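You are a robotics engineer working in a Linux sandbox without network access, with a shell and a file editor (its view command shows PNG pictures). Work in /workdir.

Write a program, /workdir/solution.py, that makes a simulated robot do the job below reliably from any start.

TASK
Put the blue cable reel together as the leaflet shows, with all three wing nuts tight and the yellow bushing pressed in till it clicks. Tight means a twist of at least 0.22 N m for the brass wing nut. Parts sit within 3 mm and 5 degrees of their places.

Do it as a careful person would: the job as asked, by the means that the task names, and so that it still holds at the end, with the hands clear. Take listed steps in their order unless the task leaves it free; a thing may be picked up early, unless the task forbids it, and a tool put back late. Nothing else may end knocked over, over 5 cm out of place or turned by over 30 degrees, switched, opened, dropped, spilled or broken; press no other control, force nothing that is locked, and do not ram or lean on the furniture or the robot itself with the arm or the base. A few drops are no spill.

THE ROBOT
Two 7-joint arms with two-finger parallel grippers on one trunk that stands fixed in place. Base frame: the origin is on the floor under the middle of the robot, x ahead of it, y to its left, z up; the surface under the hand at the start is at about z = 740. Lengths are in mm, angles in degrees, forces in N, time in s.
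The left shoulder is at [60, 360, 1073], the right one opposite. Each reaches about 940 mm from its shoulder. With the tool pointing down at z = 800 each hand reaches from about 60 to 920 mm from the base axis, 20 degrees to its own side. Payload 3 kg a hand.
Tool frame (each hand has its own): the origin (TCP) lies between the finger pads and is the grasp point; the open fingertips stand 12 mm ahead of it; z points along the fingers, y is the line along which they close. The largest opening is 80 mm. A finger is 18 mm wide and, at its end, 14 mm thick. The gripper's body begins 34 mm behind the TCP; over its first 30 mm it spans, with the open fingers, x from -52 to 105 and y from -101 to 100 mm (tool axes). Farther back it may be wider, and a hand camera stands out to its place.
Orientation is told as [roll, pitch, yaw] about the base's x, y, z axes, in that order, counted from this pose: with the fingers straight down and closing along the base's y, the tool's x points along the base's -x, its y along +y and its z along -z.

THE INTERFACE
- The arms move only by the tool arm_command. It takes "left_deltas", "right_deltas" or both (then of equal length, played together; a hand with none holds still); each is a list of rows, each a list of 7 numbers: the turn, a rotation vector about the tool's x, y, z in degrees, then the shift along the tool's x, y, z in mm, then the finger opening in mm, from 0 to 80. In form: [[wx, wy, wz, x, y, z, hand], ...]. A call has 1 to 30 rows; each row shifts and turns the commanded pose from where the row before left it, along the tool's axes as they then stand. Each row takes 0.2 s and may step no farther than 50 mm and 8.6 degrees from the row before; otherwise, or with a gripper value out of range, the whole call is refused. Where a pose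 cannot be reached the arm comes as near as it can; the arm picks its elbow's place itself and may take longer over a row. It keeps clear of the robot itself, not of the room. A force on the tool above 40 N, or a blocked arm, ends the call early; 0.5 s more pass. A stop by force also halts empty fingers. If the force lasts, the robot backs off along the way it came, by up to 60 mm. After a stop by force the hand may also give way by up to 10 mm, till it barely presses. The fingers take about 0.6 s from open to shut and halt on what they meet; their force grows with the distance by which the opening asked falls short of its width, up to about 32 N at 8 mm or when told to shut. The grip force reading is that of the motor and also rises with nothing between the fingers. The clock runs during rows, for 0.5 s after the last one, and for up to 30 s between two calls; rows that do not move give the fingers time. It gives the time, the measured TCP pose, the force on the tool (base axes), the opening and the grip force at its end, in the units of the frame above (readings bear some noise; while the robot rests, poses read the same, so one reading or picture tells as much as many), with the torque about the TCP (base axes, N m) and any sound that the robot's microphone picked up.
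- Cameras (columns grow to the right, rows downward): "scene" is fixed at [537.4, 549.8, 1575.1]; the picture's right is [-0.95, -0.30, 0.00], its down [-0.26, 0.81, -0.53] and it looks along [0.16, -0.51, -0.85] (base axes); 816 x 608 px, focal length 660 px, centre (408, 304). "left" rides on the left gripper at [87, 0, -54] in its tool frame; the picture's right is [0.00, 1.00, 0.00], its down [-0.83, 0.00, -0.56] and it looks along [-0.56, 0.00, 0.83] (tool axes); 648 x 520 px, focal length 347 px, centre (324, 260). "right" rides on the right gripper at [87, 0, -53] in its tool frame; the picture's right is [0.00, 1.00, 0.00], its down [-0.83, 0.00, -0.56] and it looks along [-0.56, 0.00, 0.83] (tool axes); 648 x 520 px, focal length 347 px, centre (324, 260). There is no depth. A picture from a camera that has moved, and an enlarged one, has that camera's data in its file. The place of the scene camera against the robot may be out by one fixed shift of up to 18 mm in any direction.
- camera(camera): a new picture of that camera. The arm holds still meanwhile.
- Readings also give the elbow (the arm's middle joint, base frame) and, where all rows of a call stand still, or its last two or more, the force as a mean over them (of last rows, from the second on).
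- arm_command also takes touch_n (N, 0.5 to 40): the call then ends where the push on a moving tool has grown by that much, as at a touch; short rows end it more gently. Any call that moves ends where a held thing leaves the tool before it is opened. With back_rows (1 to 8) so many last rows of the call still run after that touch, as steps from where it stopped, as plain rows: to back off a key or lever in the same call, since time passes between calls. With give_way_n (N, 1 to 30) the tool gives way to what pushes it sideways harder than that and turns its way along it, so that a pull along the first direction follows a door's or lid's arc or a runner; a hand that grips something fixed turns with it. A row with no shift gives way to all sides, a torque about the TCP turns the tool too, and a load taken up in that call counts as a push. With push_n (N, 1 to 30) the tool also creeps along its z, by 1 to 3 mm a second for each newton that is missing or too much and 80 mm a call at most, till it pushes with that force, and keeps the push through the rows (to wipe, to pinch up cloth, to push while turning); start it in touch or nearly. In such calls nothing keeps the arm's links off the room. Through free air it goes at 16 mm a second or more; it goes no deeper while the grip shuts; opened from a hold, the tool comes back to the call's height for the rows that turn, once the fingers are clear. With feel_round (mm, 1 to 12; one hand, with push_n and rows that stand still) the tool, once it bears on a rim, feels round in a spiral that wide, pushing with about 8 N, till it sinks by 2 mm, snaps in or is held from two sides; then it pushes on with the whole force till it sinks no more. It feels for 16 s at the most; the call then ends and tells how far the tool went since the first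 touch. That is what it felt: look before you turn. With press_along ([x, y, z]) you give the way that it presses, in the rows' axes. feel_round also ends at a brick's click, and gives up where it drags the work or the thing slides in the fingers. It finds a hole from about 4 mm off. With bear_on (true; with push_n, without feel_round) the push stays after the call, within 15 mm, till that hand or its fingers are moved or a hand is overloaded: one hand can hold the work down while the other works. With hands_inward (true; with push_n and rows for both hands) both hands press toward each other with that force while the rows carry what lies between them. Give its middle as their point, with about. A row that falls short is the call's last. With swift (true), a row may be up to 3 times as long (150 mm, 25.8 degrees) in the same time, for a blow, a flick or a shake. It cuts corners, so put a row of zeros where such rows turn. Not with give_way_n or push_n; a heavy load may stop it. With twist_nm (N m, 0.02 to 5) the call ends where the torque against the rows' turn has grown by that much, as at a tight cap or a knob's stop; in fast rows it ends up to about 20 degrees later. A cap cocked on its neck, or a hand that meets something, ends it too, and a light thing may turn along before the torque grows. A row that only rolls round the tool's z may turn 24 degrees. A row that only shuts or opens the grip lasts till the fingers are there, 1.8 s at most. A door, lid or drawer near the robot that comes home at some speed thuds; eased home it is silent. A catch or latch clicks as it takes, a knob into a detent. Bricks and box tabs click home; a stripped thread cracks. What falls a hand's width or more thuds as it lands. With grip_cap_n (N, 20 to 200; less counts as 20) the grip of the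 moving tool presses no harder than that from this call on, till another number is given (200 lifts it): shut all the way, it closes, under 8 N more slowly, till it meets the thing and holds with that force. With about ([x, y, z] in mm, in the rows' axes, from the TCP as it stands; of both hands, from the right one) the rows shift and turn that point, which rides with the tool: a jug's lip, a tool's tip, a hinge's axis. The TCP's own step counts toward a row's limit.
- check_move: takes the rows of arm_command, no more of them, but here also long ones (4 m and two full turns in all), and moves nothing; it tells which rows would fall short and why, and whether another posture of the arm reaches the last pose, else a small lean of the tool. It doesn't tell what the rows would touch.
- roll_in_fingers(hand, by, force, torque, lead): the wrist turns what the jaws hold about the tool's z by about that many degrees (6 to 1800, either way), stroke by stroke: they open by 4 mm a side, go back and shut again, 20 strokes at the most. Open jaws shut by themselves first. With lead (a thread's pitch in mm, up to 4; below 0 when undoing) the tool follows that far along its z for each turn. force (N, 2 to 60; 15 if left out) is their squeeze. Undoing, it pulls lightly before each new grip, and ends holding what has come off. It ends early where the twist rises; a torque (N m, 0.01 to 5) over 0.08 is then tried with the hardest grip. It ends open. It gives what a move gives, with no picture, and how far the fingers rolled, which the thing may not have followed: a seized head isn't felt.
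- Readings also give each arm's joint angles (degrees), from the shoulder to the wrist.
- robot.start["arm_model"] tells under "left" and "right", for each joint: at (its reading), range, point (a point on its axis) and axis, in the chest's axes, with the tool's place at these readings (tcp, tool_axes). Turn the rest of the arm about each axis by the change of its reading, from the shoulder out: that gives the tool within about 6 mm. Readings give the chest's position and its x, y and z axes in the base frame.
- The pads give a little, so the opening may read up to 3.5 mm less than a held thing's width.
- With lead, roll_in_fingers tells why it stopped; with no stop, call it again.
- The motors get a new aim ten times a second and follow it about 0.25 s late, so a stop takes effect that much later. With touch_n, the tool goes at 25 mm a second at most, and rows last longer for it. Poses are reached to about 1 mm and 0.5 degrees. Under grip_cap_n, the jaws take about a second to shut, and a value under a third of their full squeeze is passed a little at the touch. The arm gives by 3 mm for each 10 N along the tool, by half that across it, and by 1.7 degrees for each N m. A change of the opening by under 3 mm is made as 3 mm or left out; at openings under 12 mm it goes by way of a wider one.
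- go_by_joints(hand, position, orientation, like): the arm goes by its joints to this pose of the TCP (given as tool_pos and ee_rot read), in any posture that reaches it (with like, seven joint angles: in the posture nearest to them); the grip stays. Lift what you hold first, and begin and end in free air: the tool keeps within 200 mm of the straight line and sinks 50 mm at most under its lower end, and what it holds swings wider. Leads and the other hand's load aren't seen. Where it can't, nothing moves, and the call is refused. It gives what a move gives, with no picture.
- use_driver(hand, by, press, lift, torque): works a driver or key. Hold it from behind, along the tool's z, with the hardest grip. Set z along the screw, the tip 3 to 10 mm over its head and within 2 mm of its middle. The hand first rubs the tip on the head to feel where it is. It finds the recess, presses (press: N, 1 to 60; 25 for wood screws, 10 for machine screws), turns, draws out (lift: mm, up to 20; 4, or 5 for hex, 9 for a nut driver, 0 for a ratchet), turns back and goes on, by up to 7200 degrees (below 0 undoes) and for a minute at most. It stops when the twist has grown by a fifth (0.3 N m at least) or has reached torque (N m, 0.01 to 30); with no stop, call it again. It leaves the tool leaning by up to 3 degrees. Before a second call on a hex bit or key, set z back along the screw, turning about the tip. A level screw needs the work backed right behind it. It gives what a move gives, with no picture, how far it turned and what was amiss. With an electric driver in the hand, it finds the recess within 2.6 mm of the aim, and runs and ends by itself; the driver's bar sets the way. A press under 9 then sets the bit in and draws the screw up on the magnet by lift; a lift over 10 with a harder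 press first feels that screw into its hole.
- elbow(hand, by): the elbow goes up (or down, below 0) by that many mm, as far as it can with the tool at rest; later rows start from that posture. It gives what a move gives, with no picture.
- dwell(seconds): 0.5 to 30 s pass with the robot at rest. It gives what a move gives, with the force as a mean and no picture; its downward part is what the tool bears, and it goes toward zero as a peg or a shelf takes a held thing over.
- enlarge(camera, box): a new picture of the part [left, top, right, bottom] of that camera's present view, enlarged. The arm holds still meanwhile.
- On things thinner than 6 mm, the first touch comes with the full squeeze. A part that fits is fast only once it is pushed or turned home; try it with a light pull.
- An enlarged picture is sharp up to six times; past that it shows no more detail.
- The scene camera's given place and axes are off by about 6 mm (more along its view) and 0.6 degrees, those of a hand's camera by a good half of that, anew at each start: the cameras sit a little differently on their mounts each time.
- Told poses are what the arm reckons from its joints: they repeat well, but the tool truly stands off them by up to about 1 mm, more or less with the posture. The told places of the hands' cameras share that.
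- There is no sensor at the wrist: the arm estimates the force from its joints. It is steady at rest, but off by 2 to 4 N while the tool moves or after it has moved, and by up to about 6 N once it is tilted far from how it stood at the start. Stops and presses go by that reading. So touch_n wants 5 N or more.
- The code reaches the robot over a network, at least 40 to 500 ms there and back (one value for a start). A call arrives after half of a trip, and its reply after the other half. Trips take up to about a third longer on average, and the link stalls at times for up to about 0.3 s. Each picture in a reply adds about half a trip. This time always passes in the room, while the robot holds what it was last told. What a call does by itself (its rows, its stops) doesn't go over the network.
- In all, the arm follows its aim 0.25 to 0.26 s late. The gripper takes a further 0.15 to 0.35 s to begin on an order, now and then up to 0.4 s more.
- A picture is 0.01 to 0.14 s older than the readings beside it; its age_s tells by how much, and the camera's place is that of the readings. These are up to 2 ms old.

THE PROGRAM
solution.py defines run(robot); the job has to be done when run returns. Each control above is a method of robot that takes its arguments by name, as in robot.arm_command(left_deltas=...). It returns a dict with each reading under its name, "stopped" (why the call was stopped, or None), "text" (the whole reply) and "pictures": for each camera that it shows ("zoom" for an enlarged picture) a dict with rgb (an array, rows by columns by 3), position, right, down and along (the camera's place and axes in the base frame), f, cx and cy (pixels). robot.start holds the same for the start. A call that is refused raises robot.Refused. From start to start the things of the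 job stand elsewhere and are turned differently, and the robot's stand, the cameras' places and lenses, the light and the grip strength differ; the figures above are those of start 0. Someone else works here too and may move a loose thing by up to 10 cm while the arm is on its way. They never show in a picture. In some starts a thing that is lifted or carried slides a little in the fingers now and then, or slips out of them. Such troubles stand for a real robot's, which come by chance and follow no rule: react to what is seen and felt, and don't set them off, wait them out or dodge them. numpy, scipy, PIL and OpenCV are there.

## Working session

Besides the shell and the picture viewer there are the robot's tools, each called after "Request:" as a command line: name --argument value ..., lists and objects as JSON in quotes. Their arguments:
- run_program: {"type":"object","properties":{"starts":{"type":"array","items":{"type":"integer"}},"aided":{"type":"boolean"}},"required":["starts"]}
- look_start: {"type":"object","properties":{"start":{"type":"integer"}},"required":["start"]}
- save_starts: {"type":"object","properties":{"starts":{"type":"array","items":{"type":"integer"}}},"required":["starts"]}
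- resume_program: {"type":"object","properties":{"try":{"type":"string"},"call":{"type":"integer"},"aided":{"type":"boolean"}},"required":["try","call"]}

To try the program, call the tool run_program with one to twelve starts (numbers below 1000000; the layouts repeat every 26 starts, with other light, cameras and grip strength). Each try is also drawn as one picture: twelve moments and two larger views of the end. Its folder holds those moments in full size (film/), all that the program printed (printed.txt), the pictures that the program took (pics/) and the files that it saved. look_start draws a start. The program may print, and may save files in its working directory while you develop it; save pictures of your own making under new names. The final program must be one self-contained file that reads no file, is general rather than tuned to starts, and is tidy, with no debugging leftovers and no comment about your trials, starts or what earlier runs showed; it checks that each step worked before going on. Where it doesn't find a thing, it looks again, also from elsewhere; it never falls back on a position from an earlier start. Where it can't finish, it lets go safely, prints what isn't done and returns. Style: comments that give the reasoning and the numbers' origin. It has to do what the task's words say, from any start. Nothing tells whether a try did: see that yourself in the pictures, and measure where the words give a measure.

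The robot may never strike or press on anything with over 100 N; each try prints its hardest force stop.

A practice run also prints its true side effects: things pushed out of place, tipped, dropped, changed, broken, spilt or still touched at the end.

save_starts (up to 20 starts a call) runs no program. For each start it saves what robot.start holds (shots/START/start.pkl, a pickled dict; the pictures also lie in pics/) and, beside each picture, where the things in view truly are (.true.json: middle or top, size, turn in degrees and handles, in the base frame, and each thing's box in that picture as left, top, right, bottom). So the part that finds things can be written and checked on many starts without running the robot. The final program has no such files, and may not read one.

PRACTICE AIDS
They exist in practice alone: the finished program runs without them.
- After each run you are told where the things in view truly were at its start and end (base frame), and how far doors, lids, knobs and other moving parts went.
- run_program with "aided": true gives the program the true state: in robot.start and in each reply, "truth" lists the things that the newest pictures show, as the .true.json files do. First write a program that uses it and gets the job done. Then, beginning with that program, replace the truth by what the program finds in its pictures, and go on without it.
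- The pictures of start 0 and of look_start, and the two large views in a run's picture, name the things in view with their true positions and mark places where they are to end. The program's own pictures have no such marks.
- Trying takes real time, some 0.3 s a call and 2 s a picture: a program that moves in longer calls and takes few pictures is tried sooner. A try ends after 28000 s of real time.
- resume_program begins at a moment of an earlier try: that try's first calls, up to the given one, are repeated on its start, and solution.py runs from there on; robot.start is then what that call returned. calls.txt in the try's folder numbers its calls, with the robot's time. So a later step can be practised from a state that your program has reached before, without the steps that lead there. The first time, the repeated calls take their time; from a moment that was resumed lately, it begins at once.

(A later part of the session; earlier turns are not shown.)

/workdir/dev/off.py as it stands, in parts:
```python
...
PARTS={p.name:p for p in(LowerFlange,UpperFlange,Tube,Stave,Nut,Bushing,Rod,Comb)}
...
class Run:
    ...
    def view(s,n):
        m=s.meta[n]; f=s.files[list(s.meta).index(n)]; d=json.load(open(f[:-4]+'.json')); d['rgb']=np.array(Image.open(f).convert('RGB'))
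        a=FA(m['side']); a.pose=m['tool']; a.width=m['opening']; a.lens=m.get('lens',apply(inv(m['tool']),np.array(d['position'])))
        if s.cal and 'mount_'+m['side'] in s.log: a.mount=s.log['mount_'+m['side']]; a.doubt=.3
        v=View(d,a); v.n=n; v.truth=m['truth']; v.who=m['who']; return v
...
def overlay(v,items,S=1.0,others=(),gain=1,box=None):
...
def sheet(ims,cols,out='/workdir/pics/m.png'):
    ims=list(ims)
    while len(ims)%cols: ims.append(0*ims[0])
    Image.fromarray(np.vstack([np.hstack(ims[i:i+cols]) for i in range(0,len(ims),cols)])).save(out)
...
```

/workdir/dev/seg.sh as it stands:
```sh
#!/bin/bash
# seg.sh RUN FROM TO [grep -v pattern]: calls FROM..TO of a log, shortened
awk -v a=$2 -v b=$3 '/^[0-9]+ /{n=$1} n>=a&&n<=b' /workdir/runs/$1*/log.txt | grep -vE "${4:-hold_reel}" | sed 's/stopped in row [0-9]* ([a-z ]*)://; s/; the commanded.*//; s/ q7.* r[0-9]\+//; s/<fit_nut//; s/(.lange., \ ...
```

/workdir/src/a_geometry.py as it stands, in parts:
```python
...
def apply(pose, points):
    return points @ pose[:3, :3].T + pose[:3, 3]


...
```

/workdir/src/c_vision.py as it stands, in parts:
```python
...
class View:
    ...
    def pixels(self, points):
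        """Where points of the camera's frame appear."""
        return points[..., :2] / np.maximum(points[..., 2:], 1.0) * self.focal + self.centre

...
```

```bash
cd /workdir; cat src/c_vision.py
```

```text
# ---------------------------------------------------------------- seeing

class View:
    """One picture of a hand camera, with the hand's state when it was taken."""

    def __init__(self, picture, arm):
        self.arm, self.tool, self.opening = arm, arm.pose, arm.width
        # The camera's told place strays from the tool's by up to 1.5 mm, so it is reckoned from the tool's.
        self.told = nudge(*apply(arm.pose, arm.lens))
        axes = np.transpose([picture["right"], picture["down"], picture["along"]])
        self.told[:3, :3] = Rotation.from_matrix(axes).as_matrix()
        self.focal = picture["f"]
        self.centre = np.array([picture["cx"], picture["cy"]]) - 0.5
        rgb = np.asarray(picture["rgb"], np.float32)
        # Warmth is red against blue whatever the brightness, on about the scale of the other three.
        self.rgb = np.dstack([rgb, 150 * (rgb[..., 0] - rgb[..., 2]) / (rgb[..., 0] + rgb[..., 2] + 16)])
        self.slopes = {}

    @property
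    def pose(self):
        return self.told @ self.arm.mount

    def pixels(self, points):
        """Where points of the camera's frame appear."""
        return points[..., :2] / np.maximum(points[..., 2:], 1.0) * self.focal + self.centre

    def on_plane(self, pixels, z):
        rays = np.append((pixels - self.centre) / self.focal, np.ones((len(pixels), 1)), 1) @ self.pose[:3, :3].T
        return self.pose[:3, 3] + rays * (z - self.pose[2, 3]) / np.minimum(rays[:, 2:], -1e-3)

    def project(self, to_camera, edges):
        """Pixels of edge samples, and the edges' outward normals in the picture."""
        at, ahead, outside = (self.pixels(apply(to_camera, edges[:, :3] + 0.1 * step))
                              for step in (0, edges[:, 3:6], edges[:, 6:9]))
        normals = (ahead - at) @ [[0, 1], [-1, 0]]
        normals *= np.where(np.sum(normals * (outside - at), 1, keepdims=True) < 0, -1, 1)
        return at, normals / (norm(normals, axis=1, keepdims=True) + 1e-9)

    def inside(self, pixels, border):
        return np.all((pixels > border) & (pixels < np.array(self.rgb.shape[1::-1]) - 1 - border), -1)

    def visible_edges(self, part, pose, others=()):
        """The part's edge samples that neither it, the fingers nor the other parts hide."""
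        eye = apply(inv(pose), self.pose[:3, 3])
        # Only the stave's own model holds from all sides.
        edges = part.edges(eye) if pose[2, 2] > 0.9 or issubclass(part, Stave) else outline(part, eye)
        edges = edges[self.inside(self.pixels(apply(inv(self.pose) @ pose, edges[:, :3])), 4)]
        if not len(edges):
            return edges
        sight = eye - edges[:, :3]
        length = norm(sight, axis=1)[:, None]
        # Lines of sight are sampled up to 45 mm short of the lens, where the hand's own body begins.
        steps = np.minimum(np.r_[1.5:12:1.5, 12:length.max():4], length - 45) / length
        rays = edges[:, None, :3] + sight[:, None] * steps[..., None]
        hidden = part.solid(rays)
        in_tool = apply(inv(self.tool) @ pose, rays)
        # The pads end 5 mm behind the TCP and are 10 mm thick; the camera sees through the gap behind them.
        gap = (in_tool[..., 2] < -6) & (abs(in_tool[..., 1]) < self.opening / 2 + 9)
        hidden |= in_hand(in_tool, self.opening, 1.0) & (in_tool[..., 2] > -33) & ~gap
        for other, other_pose in others:
            hidden |= other.solid(apply(inv(other_pose) @ pose, rays))
        return edges[~hidden.any(1)]

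    def sample(self, image, pixels):
        pixels = pixels.astype(np.float32)
        return cv2.remap(image, pixels[..., 0], pixels[..., 1], cv2.INTER_LINEAR, borderMode=cv2.BORDER_REPLICATE)

    def slope(self, blur):
        """Colour gradients along columns and rows, per pixel."""
        if blur not in self.slopes:
            smooth = cv2.GaussianBlur(self.rgb, (0, 0), blur)
            self.slopes[blur] = np.gradient(smooth, axis=(1, 0))
        return self.slopes[blur]

    def match(self, to_camera, edges, reach):
        """For each sample the best edge within reach (pixels): its place, normal and strength."""
        at, normals = self.project(to_camera, edges)
        steps = np.arange(-reach - 2.5, reach + 2.6, 0.5)
        across = at[:, None] + normals[:, None] * steps[:, None]
        along = (normals @ [[0, 1], [-1, 0]])[:, None]
        profile = np.mean([self.sample(self.rgb, across + k * along) for k in (-2, -1, 0, 1, 2)], 0)
        strength = contrast(2 * gaussian_filter1d(profile, 1.6, axis=1, order=1), edges[:, None, 9:])[:, 4:-4]
        before, middle, after = strength[:, :-2], strength[:, 1:-1], strength[:, 2:]
        peaks = np.where((middle >= before) & (middle > after), np.maximum(middle, 0), 0)
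        best = np.arange(len(at)), np.argmax(np.sqrt(peaks) / (1 + (steps[5:-5] / reach) ** 2), 1)
        a, b, c = before[best], middle[best], after[best]
        offset = steps[5:-5][best[1]] + np.clip(0.25 * (a - c) / np.minimum(a - 2 * b + c, -1e-6), -0.5, 0.5)
        return at + normals * offset[:, None], normals, peaks[best]


FAINT = 1.5     # grey levels per pixel: about the steepest slope that grain and wood figure make


def contrast(slopes, tints):
    """How well outward colour slopes suit the edges' tints."""
    return np.where(tints.any(-1), -np.sum(slopes * tints, -1), norm(slopes[..., :3], axis=-1))


def search(part, view, seeds, shifts, others=()):
    """Of all seed poses moved by all shifts, the one whose edges lie best on the picture's."""
    camera = inv(view.pose)
    best, best_score = seeds[0], -np.inf
    # The blur is matched to the grid's pitch, so that no edge falls between two tries.
    pitch = norm(shifts[1] - shifts[0]) * view.focal / norm(middle_of(part, camera @ seeds[0]))
    blur = float(np.clip(round(pitch) / 2, 1, 5))
    by_column, by_row = view.slope(blur)
    for seed in seeds:
        edges = view.visible_edges(part, seed, others)
        if len(edges) < 8:
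            continue
        normals = view.project(camera @ seed, edges)[1]
        pixels = view.pixels(apply(camera @ seed, edges[:, :3]) + (shifts @ camera[:3, :3].T)[:, None])
        right, down = view.sample(by_column, pixels), view.sample(by_row, pixels)
        across = right * normals[:, :1] + down * normals[:, 1:]
        # A slope along the edge speaks against it.
        along = norm((right * normals[:, 1:] - down * normals[:, :1])[..., :3], axis=-1)
        strength = contrast(across, edges[:, 9:]) - np.where(edges[:, 9:].any(1), 0, along)
        scores = np.mean(strength / (abs(strength) + along + 4 * FAINT / blur), 1)
        if scores.max() > best_score:
            best, best_score = nudge(*shifts[scores.argmax()]) @ seed, scores.max()
    return best


def solve(views, edge_sets, to_camera, sigma):
    """Robust least squares: the parameters that lay the edges on the pictures.

    to_camera(parameters, i) is the part's pose in the camera of view i, and sigma tells how far
    each parameter may be from zero. Also returns the share of samples that met an edge.
    """
    sigma = np.maximum(sigma, 1e-3)
    values = np.zeros(len(sigma))
    used = [i for i, edges in enumerate(edge_sets) if len(edges)]
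    if sum(map(len, edge_sets)) < 8:
        return values, 0.0
    for reach in (14, 10, 8, 6, 4, 3, 2, 2) if views[0].arm.doubt > 1 else (6, 4, 3, 2, 2):
        matches = {i: views[i].match(to_camera(values, i), edge_sets[i], reach) for i in used}
        strength = np.concatenate([matches[i][2] for i in used])

        def misses(trial):
            return np.concatenate([np.sum((views[i].pixels(apply(to_camera(trial, i), edge_sets[i][:, :3]))
                                           - matches[i][0]) * matches[i][1], 1) for i in used])

        start = misses(values)
        jacobian = np.transpose([(misses(values + 0.01 * axis) - start) / 0.01 for axis in np.eye(len(sigma))])
        step = np.zeros(len(sigma))
        for _ in range(8):
            weights = strength / (strength + 2 * FAINT) / (1 + ((start + jacobian @ step) * 3 / reach) ** 2) ** 2
            step = -np.linalg.solve(jacobian.T @ (jacobian * weights[:, None]) + np.diag(sigma ** -2.0),
                                    jacobian.T @ (weights * start) + values / sigma ** 2)
        values = values + step
    return values, np.mean((abs(misses(values)) < 1.2) & (strength > 2 * FAINT))


def fit(part, view, pose, sigma, others=(), frame=None):
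    """Refines a pose. sigma: its freedom along and about the axes of frame (the part's own if none)."""
    frame = pose if frame is None else frame
    camera, local = inv(view.pose) @ frame, inv(frame) @ pose
    values, share = solve([view], [view.visible_edges(part, pose, others)],
                          lambda trial, _: camera @ nudge(*trial) @ local, sigma)
    return frame @ nudge(*values) @ local, share


def calibrate(views, pose):
    """Finds the error of the camera's mount from views of the lower flange from several sides.

    The task gives that error as about 3 mm and 0.3 degrees, and the arm's own as up to 1 mm.
    """
    arm = views[0].arm
    sigma = [5, 5, 10] + [4.5, 4.5, 4.5, 0.4, 0.4, 0.4] + [0.2, 0.2, 0.2] * len(views)
    cameras = [inv(view.told) for view in views]

    def to_camera(values, i):
        return (inv(arm.mount @ nudge(*values[3:9])) @ cameras[i] @ nudge(*values[9 + 3 * i:12 + 3 * i])
                @ pose @ nudge(*values[:2], rz=values[2]))

    edge_sets = [view.visible_edges(LowerFlange, pose) for view in views]
    values, share = solve(views, edge_sets, to_camera, sigma)
    arm.mount, arm.doubt = arm.mount @ nudge(*values[3:9]), 0.3
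    return pose @ nudge(*values[:2], rz=values[2]), share


REGION = np.array([(450, -560), (980, 560)])    # the part of the table that the hands can reach
SIGHT = 325.0       # level distance beyond which a nut's wings are less than 3 pixels thick


def plan_view(view, z):
    """The picture laid on a level plane, in cells of 1 mm: their places and colours, and which are seen."""
    xs, ys = np.meshgrid(*(np.arange(*ends, dtype=float) for ends in REGION.T), indexing="ij")
    plane = np.stack([xs, ys, np.full_like(xs, z)], -1)
    pixels = view.pixels(apply(inv(view.pose), plane))
    return plane, view.sample(view.rgb, pixels), view.inside(pixels, 3)


def summits(scores, size, least, count):
    """The cells of the highest peaks that are more than size apart."""
    peaks = np.argwhere((scores == maximum_filter(scores, size)) & (scores > least))
    return sorted(map(tuple, peaks), key=lambda cell: -scores[cell])[:count]


def scan(part, view, floor, count):
    """The likeliest places of an upright part: its crown is slid over a plan view at its height."""
    plane, plan, seen = plan_view(view, floor + part.crown[0, 2])
    plan = cv2.GaussianBlur(plan, (0, 0), 1.2)
    tints = np.unique(part.crown[:, 9:], axis=0)
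    fields = [np.array(np.gradient(plan @ tint), np.float32) for tint in tints]
    fields = [-field / (norm(field, axis=0) + 4 * FAINT) * seen for field in fields]
    half = int(part.radius) + 2
    best, best_yaw = np.full(seen.shape, -np.inf), np.zeros(seen.shape)
    for yaw in around(45) if part is Stave else [0]:
        scores = []
        for field, tint in zip(fields, tints):
            samples = part.crown[(part.crown[:, 9:] == tint).all(1)]
            cells = np.round(apply(nudge(rz=yaw), samples[:, :3])[:, :2]).astype(int) + half
            kernel = np.zeros((2 * half + 1, 2 * half + 1, 3), np.float32)
            np.add.at(kernel, tuple(cells.T), apply(nudge(rz=yaw), samples[:, 6:9]) / len(samples))
            scores.append(sum(cv2.filter2D(field[k], -1, kernel[..., k], borderType=cv2.BORDER_CONSTANT)
                              for k in (0, 1)))
        # Each of the crown's edges has to be there: one strong edge alone is easily found elsewhere.
        score = np.min(scores, 0)
        best_yaw[score > best] = yaw
        best = np.maximum(best, score)
    return [upright(plane[cell], floor, best_yaw[cell]) for cell in summits(best, half, 0.08, count)]


def yellow_spots(part, view, floor, count):
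    """The likeliest places of a nut or the bushing, in any attitude: small patches warmer than the table."""
    plane, plan, seen = plan_view(view, floor + 0.7 * part.height)
    warmth = plan[..., 3] * seen * (norm(plane[..., :2] - view.pose[:2, 3], axis=2) < SIGHT)
    # Brass may glare almost white on top, so that only its slopes are warm; the blur joins them up.
    excess = np.clip(warmth - np.median(warmth[warmth > 10]) - 10, 0, 40)
    near, far = (cv2.GaussianBlur(excess, (0, 0), blur * part.radius) for blur in (0.3, 0.9))
    spots = []
    # On this scale brass measures 5 to 18, and the staves' shade mostly less than 4.
    for cell in summits(near - far, int(2 * part.radius), 4, count):
        weights = excess * (norm(plane - plane[cell], axis=2) < 1.4 * part.radius)
        spots.append(upright(np.average(plane, (0, 1), weights[..., None] * np.ones(3)), floor))
    return spots


def locate(part, view, guess, span, spread=180, others=()):
    """Finds a standing part within span of a guess and spread of its yaw: its pose and fit."""
    spread, step, doubt = min(spread, part.symmetry / 2), 8 if part is Nut else 3, view.arm.doubt
    seeds = [guess @ nudge(rz=yaw) for yaw in np.arange(-(spread // step), spread // step + 1) * step]
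    sigma = 5, 5, doubt, doubt / 10, doubt / 10, 10 if part.symmetry else 0
    pose, share = max((fit(part, view, start, sigma, others) for start in
                       (guess, search(part, view, seeds, grid(span, max(span / 12, 0.8)), others))),
                      key=lambda result: result[1])
    return upright(pose[:3, 3], guess[2, 3], heading(pose[:3, 0])), share


def locate_held(part, view, pose):
    """Finds a part in the fingers, where it may have slid by 10 mm or swung by 16 degrees: its pose and fit."""
    part, tool, spin = HeldStave if part is Stave else part, view.tool, 2 if part.symmetry else 0
    kept = fit(part, view, pose, (0.5, 0.3, 0.5, 0.3, 0.7, spin), frame=tool)
    sight = (tool - view.pose)[:3, 3] / norm((tool - view.pose)[:3, 3])
    starts = [kept[0]]
    # A stave that slides along its curve also turns about the fingers, and its end may go behind the pads.
    slides = itertools.product(((0, 16), (8, 4)), (0, -3, 3, -7, 7)) if part is HeldStave else [((0, 16), 0)]
    for (depth, most), turn in slides:
        seeds = [tool @ nudge(z=depth, ry=swing, rz=turn) @ inv(tool) @ pose for swing in range(-most, most + 1, 2)]
        rough = search(part, view, seeds, grid(10 - depth // 2, 1, tool[:3, [0, 2]].T))
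        # A shift along the line of sight shows least, so the fit is started from several places on it.
        starts += [nudge(*shift * sight) @ rough for shift in (0, -3, 3, -6, 6)]
    expected = max(len(view.visible_edges(part, pose)), 1)

    def merit(result):
        """The share of edges met; those that a pose hides behind the pads count as missed."""
        return result[1] * min(len(view.visible_edges(part, result[0])) / expected, 1)

    slid = max((fit(part, view, start, (3, 0.7, 3, 0.7, 3, spin), frame=tool) for start in starts), key=merit)
    # Of a nut so little shows that only a much better fit counts as a slide.
    return slid if merit(slid) > merit(kept) + (0.25 if part is Nut else 0.06) else kept


# ---------------------------------------------------------------- finding a part that has fallen

@functools.lru_cache(None)
def outlines(part):
    """The part's outline from all round, for eyes 12 degrees apart in elevation and heading."""
    rings = [UP * part.height / 2 + 300 * (np.cos(rise) * unit(around(30)) + np.sin(rise) * UP)
             for rise in np.radians(np.arange(-84, 85, 12))]
    return np.array([[outline(part, eye, 36)[:, :6] for eye in ring] for ring in rings], np.float32)


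def grain(view, part, known, blur):
    """Which way the picture's edges run, as the cosine and sine of twice their normal's angle.

    Unlike gradients, these can be blurred without the two sides of a thin line cancelling. Other
    parts of the same kind are blanked out.
    """
    by_column, by_row = (slope[..., 3:] if part in (Nut, Bushing) else slope[..., :3] for slope in view.slope(1.0))
    field = np.dstack([np.sum(by_column ** 2 - by_row ** 2, -1), np.sum(2 * by_column * by_row, -1)])
    field /= np.sum(by_column ** 2 + by_row ** 2, -1, keepdims=True) + (3 * FAINT) ** 2
    for pose in known:
        pixels = view.pixels(apply(inv(view.pose) @ pose, outline(part, apply(inv(pose), view.pose[:3, 3]))[:, :3]))
        cv2.polylines(field, [np.int32(np.clip(pixels, -1e4, 1e4))], True, (0, 0), 7)
    return cv2.GaussianBlur(field, (0, 0), blur) * np.hypot(1, blur / 1.5)


def rate(part, poses, views, fields):
    """For each of many poses, how well the part's outline lies on the edges of the pictures."""
    total = 0
    for view, field in zip(views, fields):
        to_camera = np.float32(inv(view.pose) @ poses)
        eye = -np.einsum("nij,ni->nj", to_camera[:, :3, :3], to_camera[:, :3, 3]) - UP * part.height / 2
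        rise = np.degrees(np.arcsin(eye[:, 2] / norm(eye, axis=1)))
        edges = outlines(part)[np.clip(rise / 12 + 7.5, 0, 14).astype(int), np.round(heading(eye.T) / 12).astype(int)]
        turned = edges.reshape(len(poses), -1, 3) @ to_camera[:, :3, :3].transpose(0, 2, 1)
        points, tangents = turned[:, ::2] + to_camera[:, None, :3, 3], turned[:, 1::2]
        pixels = view.pixels(points)
        u, v = (tangents[..., k] * points[..., 2] - tangents[..., 2] * points[..., k] for k in (0, 1))
        found = view.sample(field, pixels) * view.inside(pixels, 1)[..., None]
        agreement = (found[..., 0] * (v * v - u * u) - found[..., 1] * 2 * u * v) / (u * u + v * v + 1e-6)
        total += np.minimum(agreement, 0.8).mean(1)
    return total


def hunt(part, views, places, spread, known, last):
    """The likeliest poses of a part that rests within spread of one of the places, or about as it last did.

    Many poses are drawn at random; the better ones are shaken and kept where that improves them,
    on ever sharper pictures.
    """
    random, middle, count = np.random.default_rng(len(views)), nudge(z=part.height / 2), 30000
    hull = cloud(part)[:300] - middle[:3, 3]

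    def turns(vectors):
        poses = np.tile(np.eye(4), (len(vectors), 1, 1))
        poses[:, :3, :3] = Rotation.from_rotvec(vectors, degrees=True).as_matrix()
        return poses

    def draw():
        # Most stand or lie nearly flat, on their front or back; the others are turned anyhow.
        yaws = random.uniform(0, 360, (count, 1)) * UP
        tips = random.choice([0, 90, 90, -90, -90, 180], (count, 1)) * (0, 1, 0)
        poses = turns(yaws) @ turns(tips + random.normal(size=(count, 3)) * random.choice([5, 12, 50], (count, 1)))
        poses[:, :3, 3] = places[random.integers(len(places), size=count)]
        poses[:, :2, 3] += random.uniform(-spread, spread, (count, 2))
        poses[:, 2, 3] -= (poses[:, 2, :3] @ hull.T).min(1)
        return poses @ inv(middle)

    def shaken(poses, size):
        shakes = turns(random.normal(size=(len(poses), 3)) * size * 110 / (part.radius + part.height))
        shakes[:, :3, 3] = random.normal(size=(len(poses), 3)) * size * 0.7
        return poses @ middle @ shakes @ inv(middle)

    fields = [grain(view, part, known, 6) for view in views]
    batches = [draw() for _ in range(1 + int(len(places) * spread ** 2 / 2500))] + [shaken(np.array([last] * 200), 8)]
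    poses, scores = np.vstack(batches), np.concatenate([rate(part, batch, views, fields) for batch in batches])
    for blur, keep in ((6, 6000), (5, 2500), (3.5, 1200), (2.5, 500), (1.5, 250)):
        poses = poses[np.argsort(-scores)[:keep]]
        fields = [grain(view, part, known, blur) for view in views]
        scores = rate(part, poses, views, fields)
        for _ in range(40 - 5 * int(blur)):
            trials = shaken(poses, blur * random.uniform(0.1, 1, (keep, 1)))
            trial_scores = rate(part, trials, views, fields)
            poses[trial_scores > scores] = trials[trial_scores > scores]
            scores = np.maximum(scores, trial_scores)
    best = []
    for pose in poses[np.argsort(-scores)]:
        if len(best) < 5 and not any(alike(part, pose, other) for other in best):
            best.append(pose)
    return best


def alike(part, a, b, slack=8):
    """Whether two poses of a part fill about the same room."""
    step = nudge(z=-part.height / 2) @ inv(a) @ b @ nudge(z=part.height / 2)
    along = abs(step[2, 2]) if part in (Stave, Tube) else step[2, 2]
    across = {Stave: step[0, 0], Nut: abs(step[0, 0])}.get(part, 1)
    return norm(step[:3, 3]) < slack and min(along, across) > 0.93


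def settled(part, pose):
    """The plainest way to tell a fitted pose: top end up, and quite upright if nearly so."""
    if part in (Stave, Tube) and pose[2, 2] < 0:
        pose = pose @ end_for_end(part)
    if not part.symmetry:
        pose = pose @ nudge(rz=heading(pose[2, :2]))        # y level
    pose = nudge(z=max(TABLE - lowest(part, pose), 0)) @ pose
    floors = np.array([TABLE, TABLE + 8, DECK])             # the second is the comb's and the lower flange's
    floor = floors[np.argmin(abs(floors - pose[2, 3]))]
    # A small part's tilt is seen less well, and it cannot rest a little askew on a plain floor.
    if pose[2, 2] > np.cos(np.radians(12 if part.height < 25 else 1.5)) and abs(floor - pose[2, 3]) < 3:
        return upright(middle_of(part, pose), floor, heading(pose[:3, 0]))
    if part is Nut and pose[2, 2] < -0.2 and abs(pose[2, 0]) < 0.2:
        lying = nudge(rz=heading(pose[:3, 0])) @ nudge(rx=np.copysign(Nut.on_side, pose[2, 1]))
        low = lowest(part, pose)
        floor = floors[np.argmin(abs(floors - low))]
        if abs(floor - low) < 3 and lying[:3, 2] @ pose[:3, 2] > 0.97:
            middle = middle_of(part, pose) - middle_of(part, lying)
            return nudge(*middle[:2], floor - lowest(part, lying)) @ lying
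    return pose


def fit_all(part, views, pose, others):
    """Refines a pose in all six ways from several pictures. Returns it and the share of edges met."""
    middle, sigma = nudge(z=part.height / 2), (3, 3, 3, 5, 5, 5 if part.symmetry else 0)
    for _ in range(2):
        cameras = [inv(view.pose) @ pose @ middle for view in views]
        values, share = solve(views, [view.visible_edges(part, pose, others) for view in views],
                              lambda trial, i: cameras[i] @ nudge(*trial) @ inv(middle), sigma)
        pose = pose @ middle @ nudge(*values) @ inv(middle)
    return pose, share
```

```bash
cd /workdir; W=150 dev/seg.sh 060_start138 386 393 "look_round|free_hands|locate" | head -30; echo; W=150 dev/seg.sh 060_start139 590 600 "look_round|free_hands|locate" | head -30; echo;  W=150 dev/seg.sh 060_start157 248 255 "look_round|free_hands|locate" | head; ls runs/060_start138/pics | sed -n 95,125p | tr '\n' ' '; ls dev; sed -n 1,40p dev/off.py
```

```text
 all wing nut 0.75 [660.1 219.8 741.7] y-110.5 t1.1 ERR [0.9 1.8 2.2] y-1.5 truetilt 0
 all wing nut 0.77 [678. 17.9 854.9] y-37.7 t58.3 ERR [ 1.1 3. -0.1] y-72.7 truetilt 0
 all wing nut 0.56 [681.2 36.9 864.2] y132.3 t53.2 ERR [ 3.4 22.8 9.9] y-82.7 truetilt 0
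 all wing nut 0.59 [672.5 4.2 846.4] y139.9 t35.5 ERR [-1.1 -8.1 -5.9] y-75.1 truetilt 0
 all wing nut 0.69 [676.2 10.4 851.2] y-138.2 t5.0 ERR [0.4 3.2 0.6] y6.8 truetilt 0
 all wing nut 0.63 [677.8 25.5 857.7] y44.9 t6.1 ERR [ 2. 17.9 7.1] y9.9 truetilt 0
 FOUND wing nut [678. 17.9 854.9] y-37.7 t58.3 z2 0.53 xup -0.55 ERR [ 1.1 3. -0.1] y-72.7 truetilt 0

590 l set_down<stand_free [657.4 -74.5 872.2] y-60.3 l79.2 m0.01 w 49.5 g 0.0 
591 l park<arm_on [ 657.1 -74.1 1018.9] y-60.2 l79.0 m0.44 w 49.5 g 0.1 
592 l park<arm_on [ 480.7 399.9 1019. ] y0.1 l0.2 m0.10 w 49.5 g 0.0 
593 l park<arm_on [480. 400.2 999.7] y0.0 l0.2 m0.13 w 49.5 g 0.1 
 all wing nut 0.80 [ 567.5 -194.5 753.9] y-71.0 t83.1 ERR [ -87.6 -103.4 -105. ] y80.0 truetilt 0
 all wing nut 0.52 [ 567.7 -192.7 761.4] y111.1 t76.0 ERR [ -87.6 -101.4 -100.9] y82.1 truetilt 0
 all wing nut 0.46 [ 567.7 -188.8 755.1] y-78.1 t65.1 ERR [ -88. -98.6 -100.9] y72.9 truetilt 0
 all wing nut 0.68 [663.7 -86.8 851.7] y29.0 t1.0 ERR [-0.2 1.4 1.2] y-0.0 truetilt 0
 FOUND wing nut [ 567.5 -194.5 753.9] y-71.0 t83.1 z2 0.12 xup 0.12 ERR [ -87.6 -103.4 -105. ] y80.0 truetilt 0

 all wing nut 0.66 [ 673. -198.3 759.1] y-106.5 t74.6 ERR [ 83.2 -109.9 7.6] y-19.5 truetilt 0
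 all wing nut 0.55 [ 669.8 -204.2 761.4] y-129.8 t73.8 ERR [ 81.7 -112.5 9.7] y-42.8 truetilt 0
 all wing nut 0.65 [ 674.2 -191.4 757.9] y-84.5 t79.5 ERR [ 83.9 -106.4 7.2] y2.5 truetilt 0
 all wing nut 0.45 [ 635.7 -183.5 758.7] y61.3 t86.0 ERR [ 63.1 -101.9 10.4] y-31.7 truetilt 0
 all wing nut 0.83 [581.5 -86. 741.5] y-87.5 t1.1 ERR [ 0.4 -0.2 2. ] y-0.5 truetilt 0
 all wing nut 0.92 [606.1 89. 847.6] y-130.8 t32.8 ERR [ 21. 171.9 90.6] y-43.8 truetilt 0
 FOUND wing nut [606.1 89. 847.6] y-130.8 t32.8 z2 -0.84 xup 0.53 ERR [ 21. 171.9 90.6] y-43.8 truetilt 0
264_right.json 264_right.png 270_right.json 270_right.png 279_right.json 279_right.png 281_right.json 281_right.png 284_right.json 284_right.png 286_right.json 286_right.png 288_right.json 288_right.png 290_right.json 290_right.png 294_left.json 294_left.png 298_left.json 298_left.png 306_left.json 306_left.png 313_right.json 313_right.png 325_right.json 325_right.png 328_right.json 328_right.png 330_right.json 330_right.png 332_right.json base0.py
base1.py
brief.sh
c1.py
ed.py
g1.py
g2.py
g3.py
g4.py
geo.py
heldset.py
hs.py
mock.py
mont.py
mountL.pkl
off.py
p0.pkl
plan.py
res.sh
resid.py
seg.sh
show.py
slides.py
src_before_tidy
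state.py
story.sh
sum.sh
t1.py
t10.py
t11.py
t12.py
t13.py
t2.py
t3.py
t4.py
t5.py
t6.py
t7.py
t8.py
t9.py
wrap.py
x1.py
x2.py
x3.py
x4.py
x5.py
x6.py
import sys,json,glob,pickle,time,os
from PIL import Image
exec(''.join(open(f).read() for f in sorted(glob.glob('/workdir/src/[a-e]*.py'))))
if os.path.exists('/workdir/pics/m.png'): os.remove('/workdir/pics/m.png')
np.set_printoptions(precision=2,suppress=True,linewidth=200)
PARTS={p.name:p for p in(LowerFlange,UpperFlange,Tube,Stave,Nut,Bushing,Rod,Comb)}
NAMES={LowerFlange:'lower reel flange',UpperFlange:'upper reel flange',Tube:'axle tube',Stave:'barrel stave',Nut:'brass wing nut',Bushing:'axle bushing'}
class FA:
    def __init__(s,side): s.mount=np.eye(4); s.side=side; s.doubt=4
class Run:
    def __init__(s,n,cal=True,start=''):
        s.dir=glob.glob('/workdir/runs/%03d_start%s'%(n,start or '*'))[0]; s.log=pickle.load(open(glob.glob(s.dir+'/**/log.pkl',recursive=True)[0],'rb')); s.meta={m['n']:m for m in s.log['views']}; s.cal=cal; s.files=sorted((f for f in glob.glob(s.dir+'/pics/*.png') if not os.path.basename(f).startswith('000') and 'scene' not in f),key=lambda f:int(os.path.basename(f).split('_')[0])); s.fits=s.log['fits']; s.files=s.files[len(s.files)-len(s.meta):]
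    def view(s,n):
        m=s.meta[n]; f=s.files[list(s.meta).index(n)]; d=json.load(open(f[:-4]+'.json')); d['rgb']=np.array(Image.open(f).convert('RGB'))
        a=FA(m['side']); a.pose=m['tool']; a.width=m['opening']; a.lens=m.get('lens',apply(inv(m['tool']),np.array(d['position'])))
        if s.cal and 'mount_'+m['side'] in s.log: a.mount=s.log['mount_'+m['side']]; a.doubt=.3
        v=View(d,a); v.n=n; v.truth=m['truth']; v.who=m['who']; return v
def truepose(part,t):
    T=upright(t['centre'],t['foot_top_z'][0],t['yaw']+(90 if part is Stave else 0))
    return T@nudge(x=3.9) if part is Stave else T
def overlay(v,items,S=1.0,others=(),gain=1,box=None):
    im=cv2.resize(np.clip(v.rgb[...,:3]*gain,0,255).astype(np.uint8),None,fx=S,fy=S,interpolation=cv2.INTER_CUBIC)
    for j,(part,pose) in enumerate(items):
        E=v.visible_edges(part,pose,others)
        if not len(E): continue
        T=inv(v.pose)@pose; at=v.project(T,E)[0]; m,n,s=v.match(T,E,2); ok=(norm(m-at,axis=1)<1.2)&(s>2*FAINT)
        for q,o in zip((at+.5)*S-.5,ok): cv2.circle(im,(int(q[0]*16),int(q[1]*16)),16,(0,255,0) if o else (255,0,0),-1,cv2.LINE_AA,4)
    if box: im=im[int(box[1]*S):int(box[3]*S),int(box[0]*S):int(box[2]*S)].copy()
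    cv2.putText(im,str(v.n),(4,14),0,0.5,(255,0,255),1)
    return im
def sheet(ims,cols,out='/workdir/pics/m.png'):
    ims=list(ims)
    while len(ims)%cols: ims.append(0*ims[0])
    Image.fromarray(np.vstack([np.hstack(ims[i:i+cols]) for i in range(0,len(ims),cols)])).save(out)
def desc(T): return 'xyz %s yaw %.1f tilt %.1f'%(T[:3,3],heading(T[:3,0]),tilt(T))
```

```bash
cd /workdir; W=170 dev/seg.sh 060_start142 455 560 "look_round|locate_held|   all|check " | grep -vE "^[0-9]+ . (wind_back|run_down|tighten|carry)" | head -70
```

```text
 FOUND wing nut [823.2 25.6 859. ] y17.3 t88.7 z2 -0.02 xup -0.75 ERR [118.1 65.6 -1.2] y-18.7 truetilt 0
462 l look_at_reel<recover [663.1 23.3 974.7] y0.3 l0.1 m-0.10 w 80.0 g 0.1 
 fit locate<see_reel upper flange [463] 0.72 [703. 24.2 836.1] y31.2 t0.0 ERR [ 0. 1.2 -0.4] y2.2 truetilt 0 
== STATE 463 recover
464 l look_at_reel [663.6 24.2 974.9] y0.2 l0.1 m-0.06 w 80.0 g 0.1 
 fit locate<see_reel upper flange [465] 0.71 [703. 24.3 836.1] y31.3 t0.0 ERR [ 0. 1.3 -0.4] y2.3 truetilt 0 
466 l park<arm_on [ 480.3 400.1 1000.5] y0.1 l0.1 m-0.14 w 80.0 g 0.1 
467 l straighten<park [ 481.2 399.9 1039.2] y0.1 l0.1 m-0.14 w 80.0 g 0.1 
 STRAIGHTEN left 468 [47.5, -25.9, -52.5, 146.4, -25.6, 52.9, 14.2] -> [-1.9, -19.6, -3.4, 144.4, -1.4, 55.2, -4.2]
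469 l park<arm_on [ 479.8 400.1 1000.1] y0.0 l0.1 m-0.06 w 80.0 g 0.0 
471 l drag_free<stand_free [816.1 34.2 938.5] y-74.9 l25.1 m-0.20 w 13.8 g 0.1 
472 l drag_free<stand_free [815.4 33.9 896. ] y-74.9 l25.1 m-0.11 w 13.8 g 0.1 
473 l drag_free<stand_free [816.2 34.1 876.7] y-74.9 l25.1 m-0.08 w 13.8 g 0.0 
474 l drag_free<stand_free [755.3 178.8 870.6] y-74.8 l25.3 m-0.03 w 13.5 g 0.1 
475 l drag_free<stand_free [754.1 180.1 923.9] y-74.9 l25.0 m-0.17 w 13.8 g 0.1 
 FOUND wing nut [682.8 71.8 851. ] y-122.1 t0.0 z2 1.00 xup -0.00 ERR [-1.2 0.8 0.5] y-0.1 truetilt 0
 HOLD left wing nut cost 180 w14 lean 0 -> 0 [655.7 50.3 851. ] y-169.0 t0.0
487 l grip<take [682.3 71.4 930.6] y-104.1 l0.1 m-0.22 w 29.8 g 0.1 
488 l grip<take [682.4 71.8 898.3] y-104.2 l0.1 m-0.14 w 29.8 g 0.0 
 fit locate<grip wing nut [489] 0.74 [682.6 71.1 851. ] y-120.8 t0.0 ERR [-1.4 0.1 0.5] y1.2 truetilt 0 
490 l grip<take [683. 71.4 887.3] y-102.7 l0.2 m-0.21 w 29.8 g 0.2 
491 l grip<take [682.7 71.6 866.6] y-102.7 l0.2 m-0.06 w 29.8 g 0.1 
492 l grip<take [682.9 71.5 866.7] y-102.6 l0.4 m-0.10 w 13.0 g 33.9 
493 l grip<take [682.4 71.7 868.6] y-102.5 l0.4 m-0.07 w 13.0 g 33.5 
495 l bring<start_nut [655.3 50.8 893.3] y28.9 l0.3 m-0.16 w 13.0 g 33.9 
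 fit locate<start_nut tie rod [496] 0.00 [655.1 50.2 740. ] y11.0 t0.0 
 fit locate<start_nut tie rod [496] 0.33 [662.3 53.1 740. ] y11.0 t0.0 
497 l look_at_reel<start_nut [655.7 49.5 977.6] y29.0 l0.5 m-0.10 w 0.0 g 26.5 the held thing left the tool
!! ASTRAY fit_nut the wing nut goes astray [656.2 49.8 961.9] y11.0 t0.1 line ['fit_nut', 'start_nut', 'look_at_reel', 'travel', 'rise', 'go', 'move']
== STATE 497 astray 0
 FOUND wing nut [583.3 -42.5 750.4] y-127.1 t61.0 z2 -0.48 xup 0.00 ERR [-0.1 0.5 -0.2] y-0.1 truetilt 119
506 l look_at_reel<recover [662.8 23.8 974.5] y0.1 l0.1 m-0.12 w 79.2 g 0.0 
 fit locate<see_reel upper flange [507] 0.02 [704. 23.5 836. ] y31.3 t0.0 ERR [ 22. -45.5 -0.5] y55.3 truetilt 0 
 fit locate<see_reel upper flange [507] 0.13 [693.3 32.8 836. ] y55.3 t0.0 ERR [ 11.3 -36.2 -0.5] y-40.7 truetilt 0 
 fit locate<look_at_reel upper flange [507] 0.64 [682.2 69.1 836.2] y31.9 t0.0 ERR [ 0.2 0.1 -0.3] y55.9 truetilt 0 
 fit locate<look_at_reel upper flange [507] 0.88 [682.3 69.2 836.2] y-23.4 t0.0 ERR [ 0.3 0.2 -0.3] y0.6 truetilt 0 
508 l look_at_reel<recover [642.1 69.5 999.8] y-0.0 l0.1 m0.03 w 79.2 g 0.1 
 fit locate<see_reel upper flange [509] 0.85 [681.7 69.5 836.1] y-22.5 t0.0 ERR [-0.3 0.5 -0.4] y1.5 truetilt 0 
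== STATE 509 recover
510 l park<arm_on [ 480. 399.5 1000.5] y0.0 l0.2 m-0.06 w 79.2 g 0.0 
511 r look_at_reel [643.4 70.1 974.6] y-0.3 l0.1 m0.00 w 24.0 g 0.1 
 fit locate<see_reel upper flange [512] 0.83 [681.7 69. 836. ] y-22.4 t0.0 ERR [-0.3 -0. -0.5] y1.6 truetilt 0 
513 r park<arm_on [ 478.9 -399.9 1000.6] y-0.4 l0.0 m0.04 w 24.0 g 0.1 
514 l look_at_reel<slide_reel [642.6 69.5 973.9] y0.1 l0.1 m-0.17 w 79.2 g 0.1 
 fit locate<see_reel upper flange [515] 0.77 [682.1 68.9 836.1] y-23.0 t0.0 ERR [ 0.1 -0.1 -0.4] y1.0 truetilt 0 
517 l slide_reel<take [682.2 68.4 930.2] y-59.9 l0.4 m0.07 w 56.2 g 0.0 
518 l slide_reel<take [681.8 68.8 917.1] y-59.9 l0.3 m0.00 w 56.2 g 0.1 
 fit see_reel<slide_reel upper flange [519] 0.80 [681.9 68.8 836.1] y-23.0 t0.0 ERR [-0.1 -0.2 -0.4] y1.0 truetilt 0 
520 l slide_reel<take [682.1 69.2 917.4] y-59.9 l0.3 m0.01 w 56.2 g 0.0 
521 l slide_reel<take [681.8 69. 867.3] y-59.9 l0.1 m-0.02 w 56.2 g 0.1 
522 l slide_reel<take [681.8 69. 867.3] y-59.8 l0.1 m0.02 w 44.5 g 34.5 
523 l slide_reel<take [765. 101.9 867.3] y-66.8 l0.1 m-0.03 w 44.5 g 34.3 
524 l slide_reel<take [765.4 102.1 867.5] y-66.8 l0.1 m-0.03 w 55.5 g 0.0 
525 l look_at_reel<slide_reel [765.8 102. 929.7] y-66.8 l0.1 m-0.01 w 55.5 g 0.1 
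526 l look_at_reel<slide_reel [725. 101.9 975. ] y-0.1 l0.3 m-0.01 w 55.5 g 0.1 
 fit locate<see_reel upper flange [527] 0.80 [765.5 102.1 836.1] y-29.8 t0.0 ERR [ 0.5 0.1 -0.4] y0.2 truetilt 0 
 SLID [583.3 -42.5 750.4] y-127.1 t61.0 [681.7 69. 740. ] y-22.4 t0.0 -> [765.6 102.1 740. ] y-29.9 t0.0
528 l park<arm_on [480.7 401. 999.8] y-0.2 l0.4 m-0.22 w 55.5 g 0.1 
 HOLD right wing nut cost 222 w33 lean 7 -> 79 [690.2 36.5 858. ] y-30.0 t33.0
531 r grip<stand_free [597.4 -52.8 930.3] y-37.2 l7.1 m0.02 w 50.0 g 0.0 
532 r grip<stand_free [597.4 -52.9 784.3] y-37.0 l7.0 m-0.07 w 50.0 g 0.0 
 fit grip<stand_free wing nut [533] 0.63 [583.1 -43.5 750.4] y-127.0 t61.0 ERR [-0.3 -0.5 -0.2] y0.0 truetilt 119 inhand [-6.8 4. 4.6] [0. 0. 0.2]
534 r grip<stand_free [594.7 -53.1 772.7] y-37.0 l7.0 m0.16 w 50.0 g 0.0 
535 r grip<stand_free [593.7 -51.8 753.3] y-37.1 l7.0 m0.12 w 50.0 g 0.3 touch
536 r grip<stand_free [593.7 -51.8 753.3] y-37.1 l7.0 m0.09 w 32.5 g 34.0 
537 r grip<stand_free [593.7 -51.7 759.2] y-37.1 l7.0 m-0.04 w 32.5 g 34.3 
540 r set_down<stand_free [689.7 35.4 883.6] y60.1 l78.8 m-0.25 w 32.5 g 34.4 
541 r set_down<stand_free [689.3 35.5 868.9] y60.1 l78.8 m-0.15 w 32.5 g 33.6 touch
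542 r set_down<stand_free [689.3 35.5 868.9] y60.1 l78.8 m-0.16 w 49.5 g 0.1 
543 r set_down<stand_free [681.5 21.1 872.1] y60.1 l78.8 m-0.30 w 49.5 g 0.1 
```

```bash
cd /workdir; cat > dev/fp.py <<'E'
exec(open('/workdir/dev/off.py').read())
ims=[]
for st,near in ((138,(678,18)),(139,(567,-194)),(157,(606,89)),(142,(823,25))):
    R=Run(60,start=st)
    f=[f for f in R.fits if f['who']=='all' and norm(f['T'][:2,3]-near)<3][0]
    others=[(PARTS[p],q) for p,q in f['others']]
    for n in f['views']:
        v=R.view(n); c=v.pixels(apply(inv(v.pose),f['T'][:3,3])); c=np.clip(c,(50,40),(598,480))
        ims.append(overlay(v,[(Nut,f['T'])],2.5,others,box=(c[0]-50,c[1]-40,c[0]+50,c[1]+40))[:198,:248])
sheet(ims,4)
E
python3 dev/fp.py
```

```text
(no output)
```

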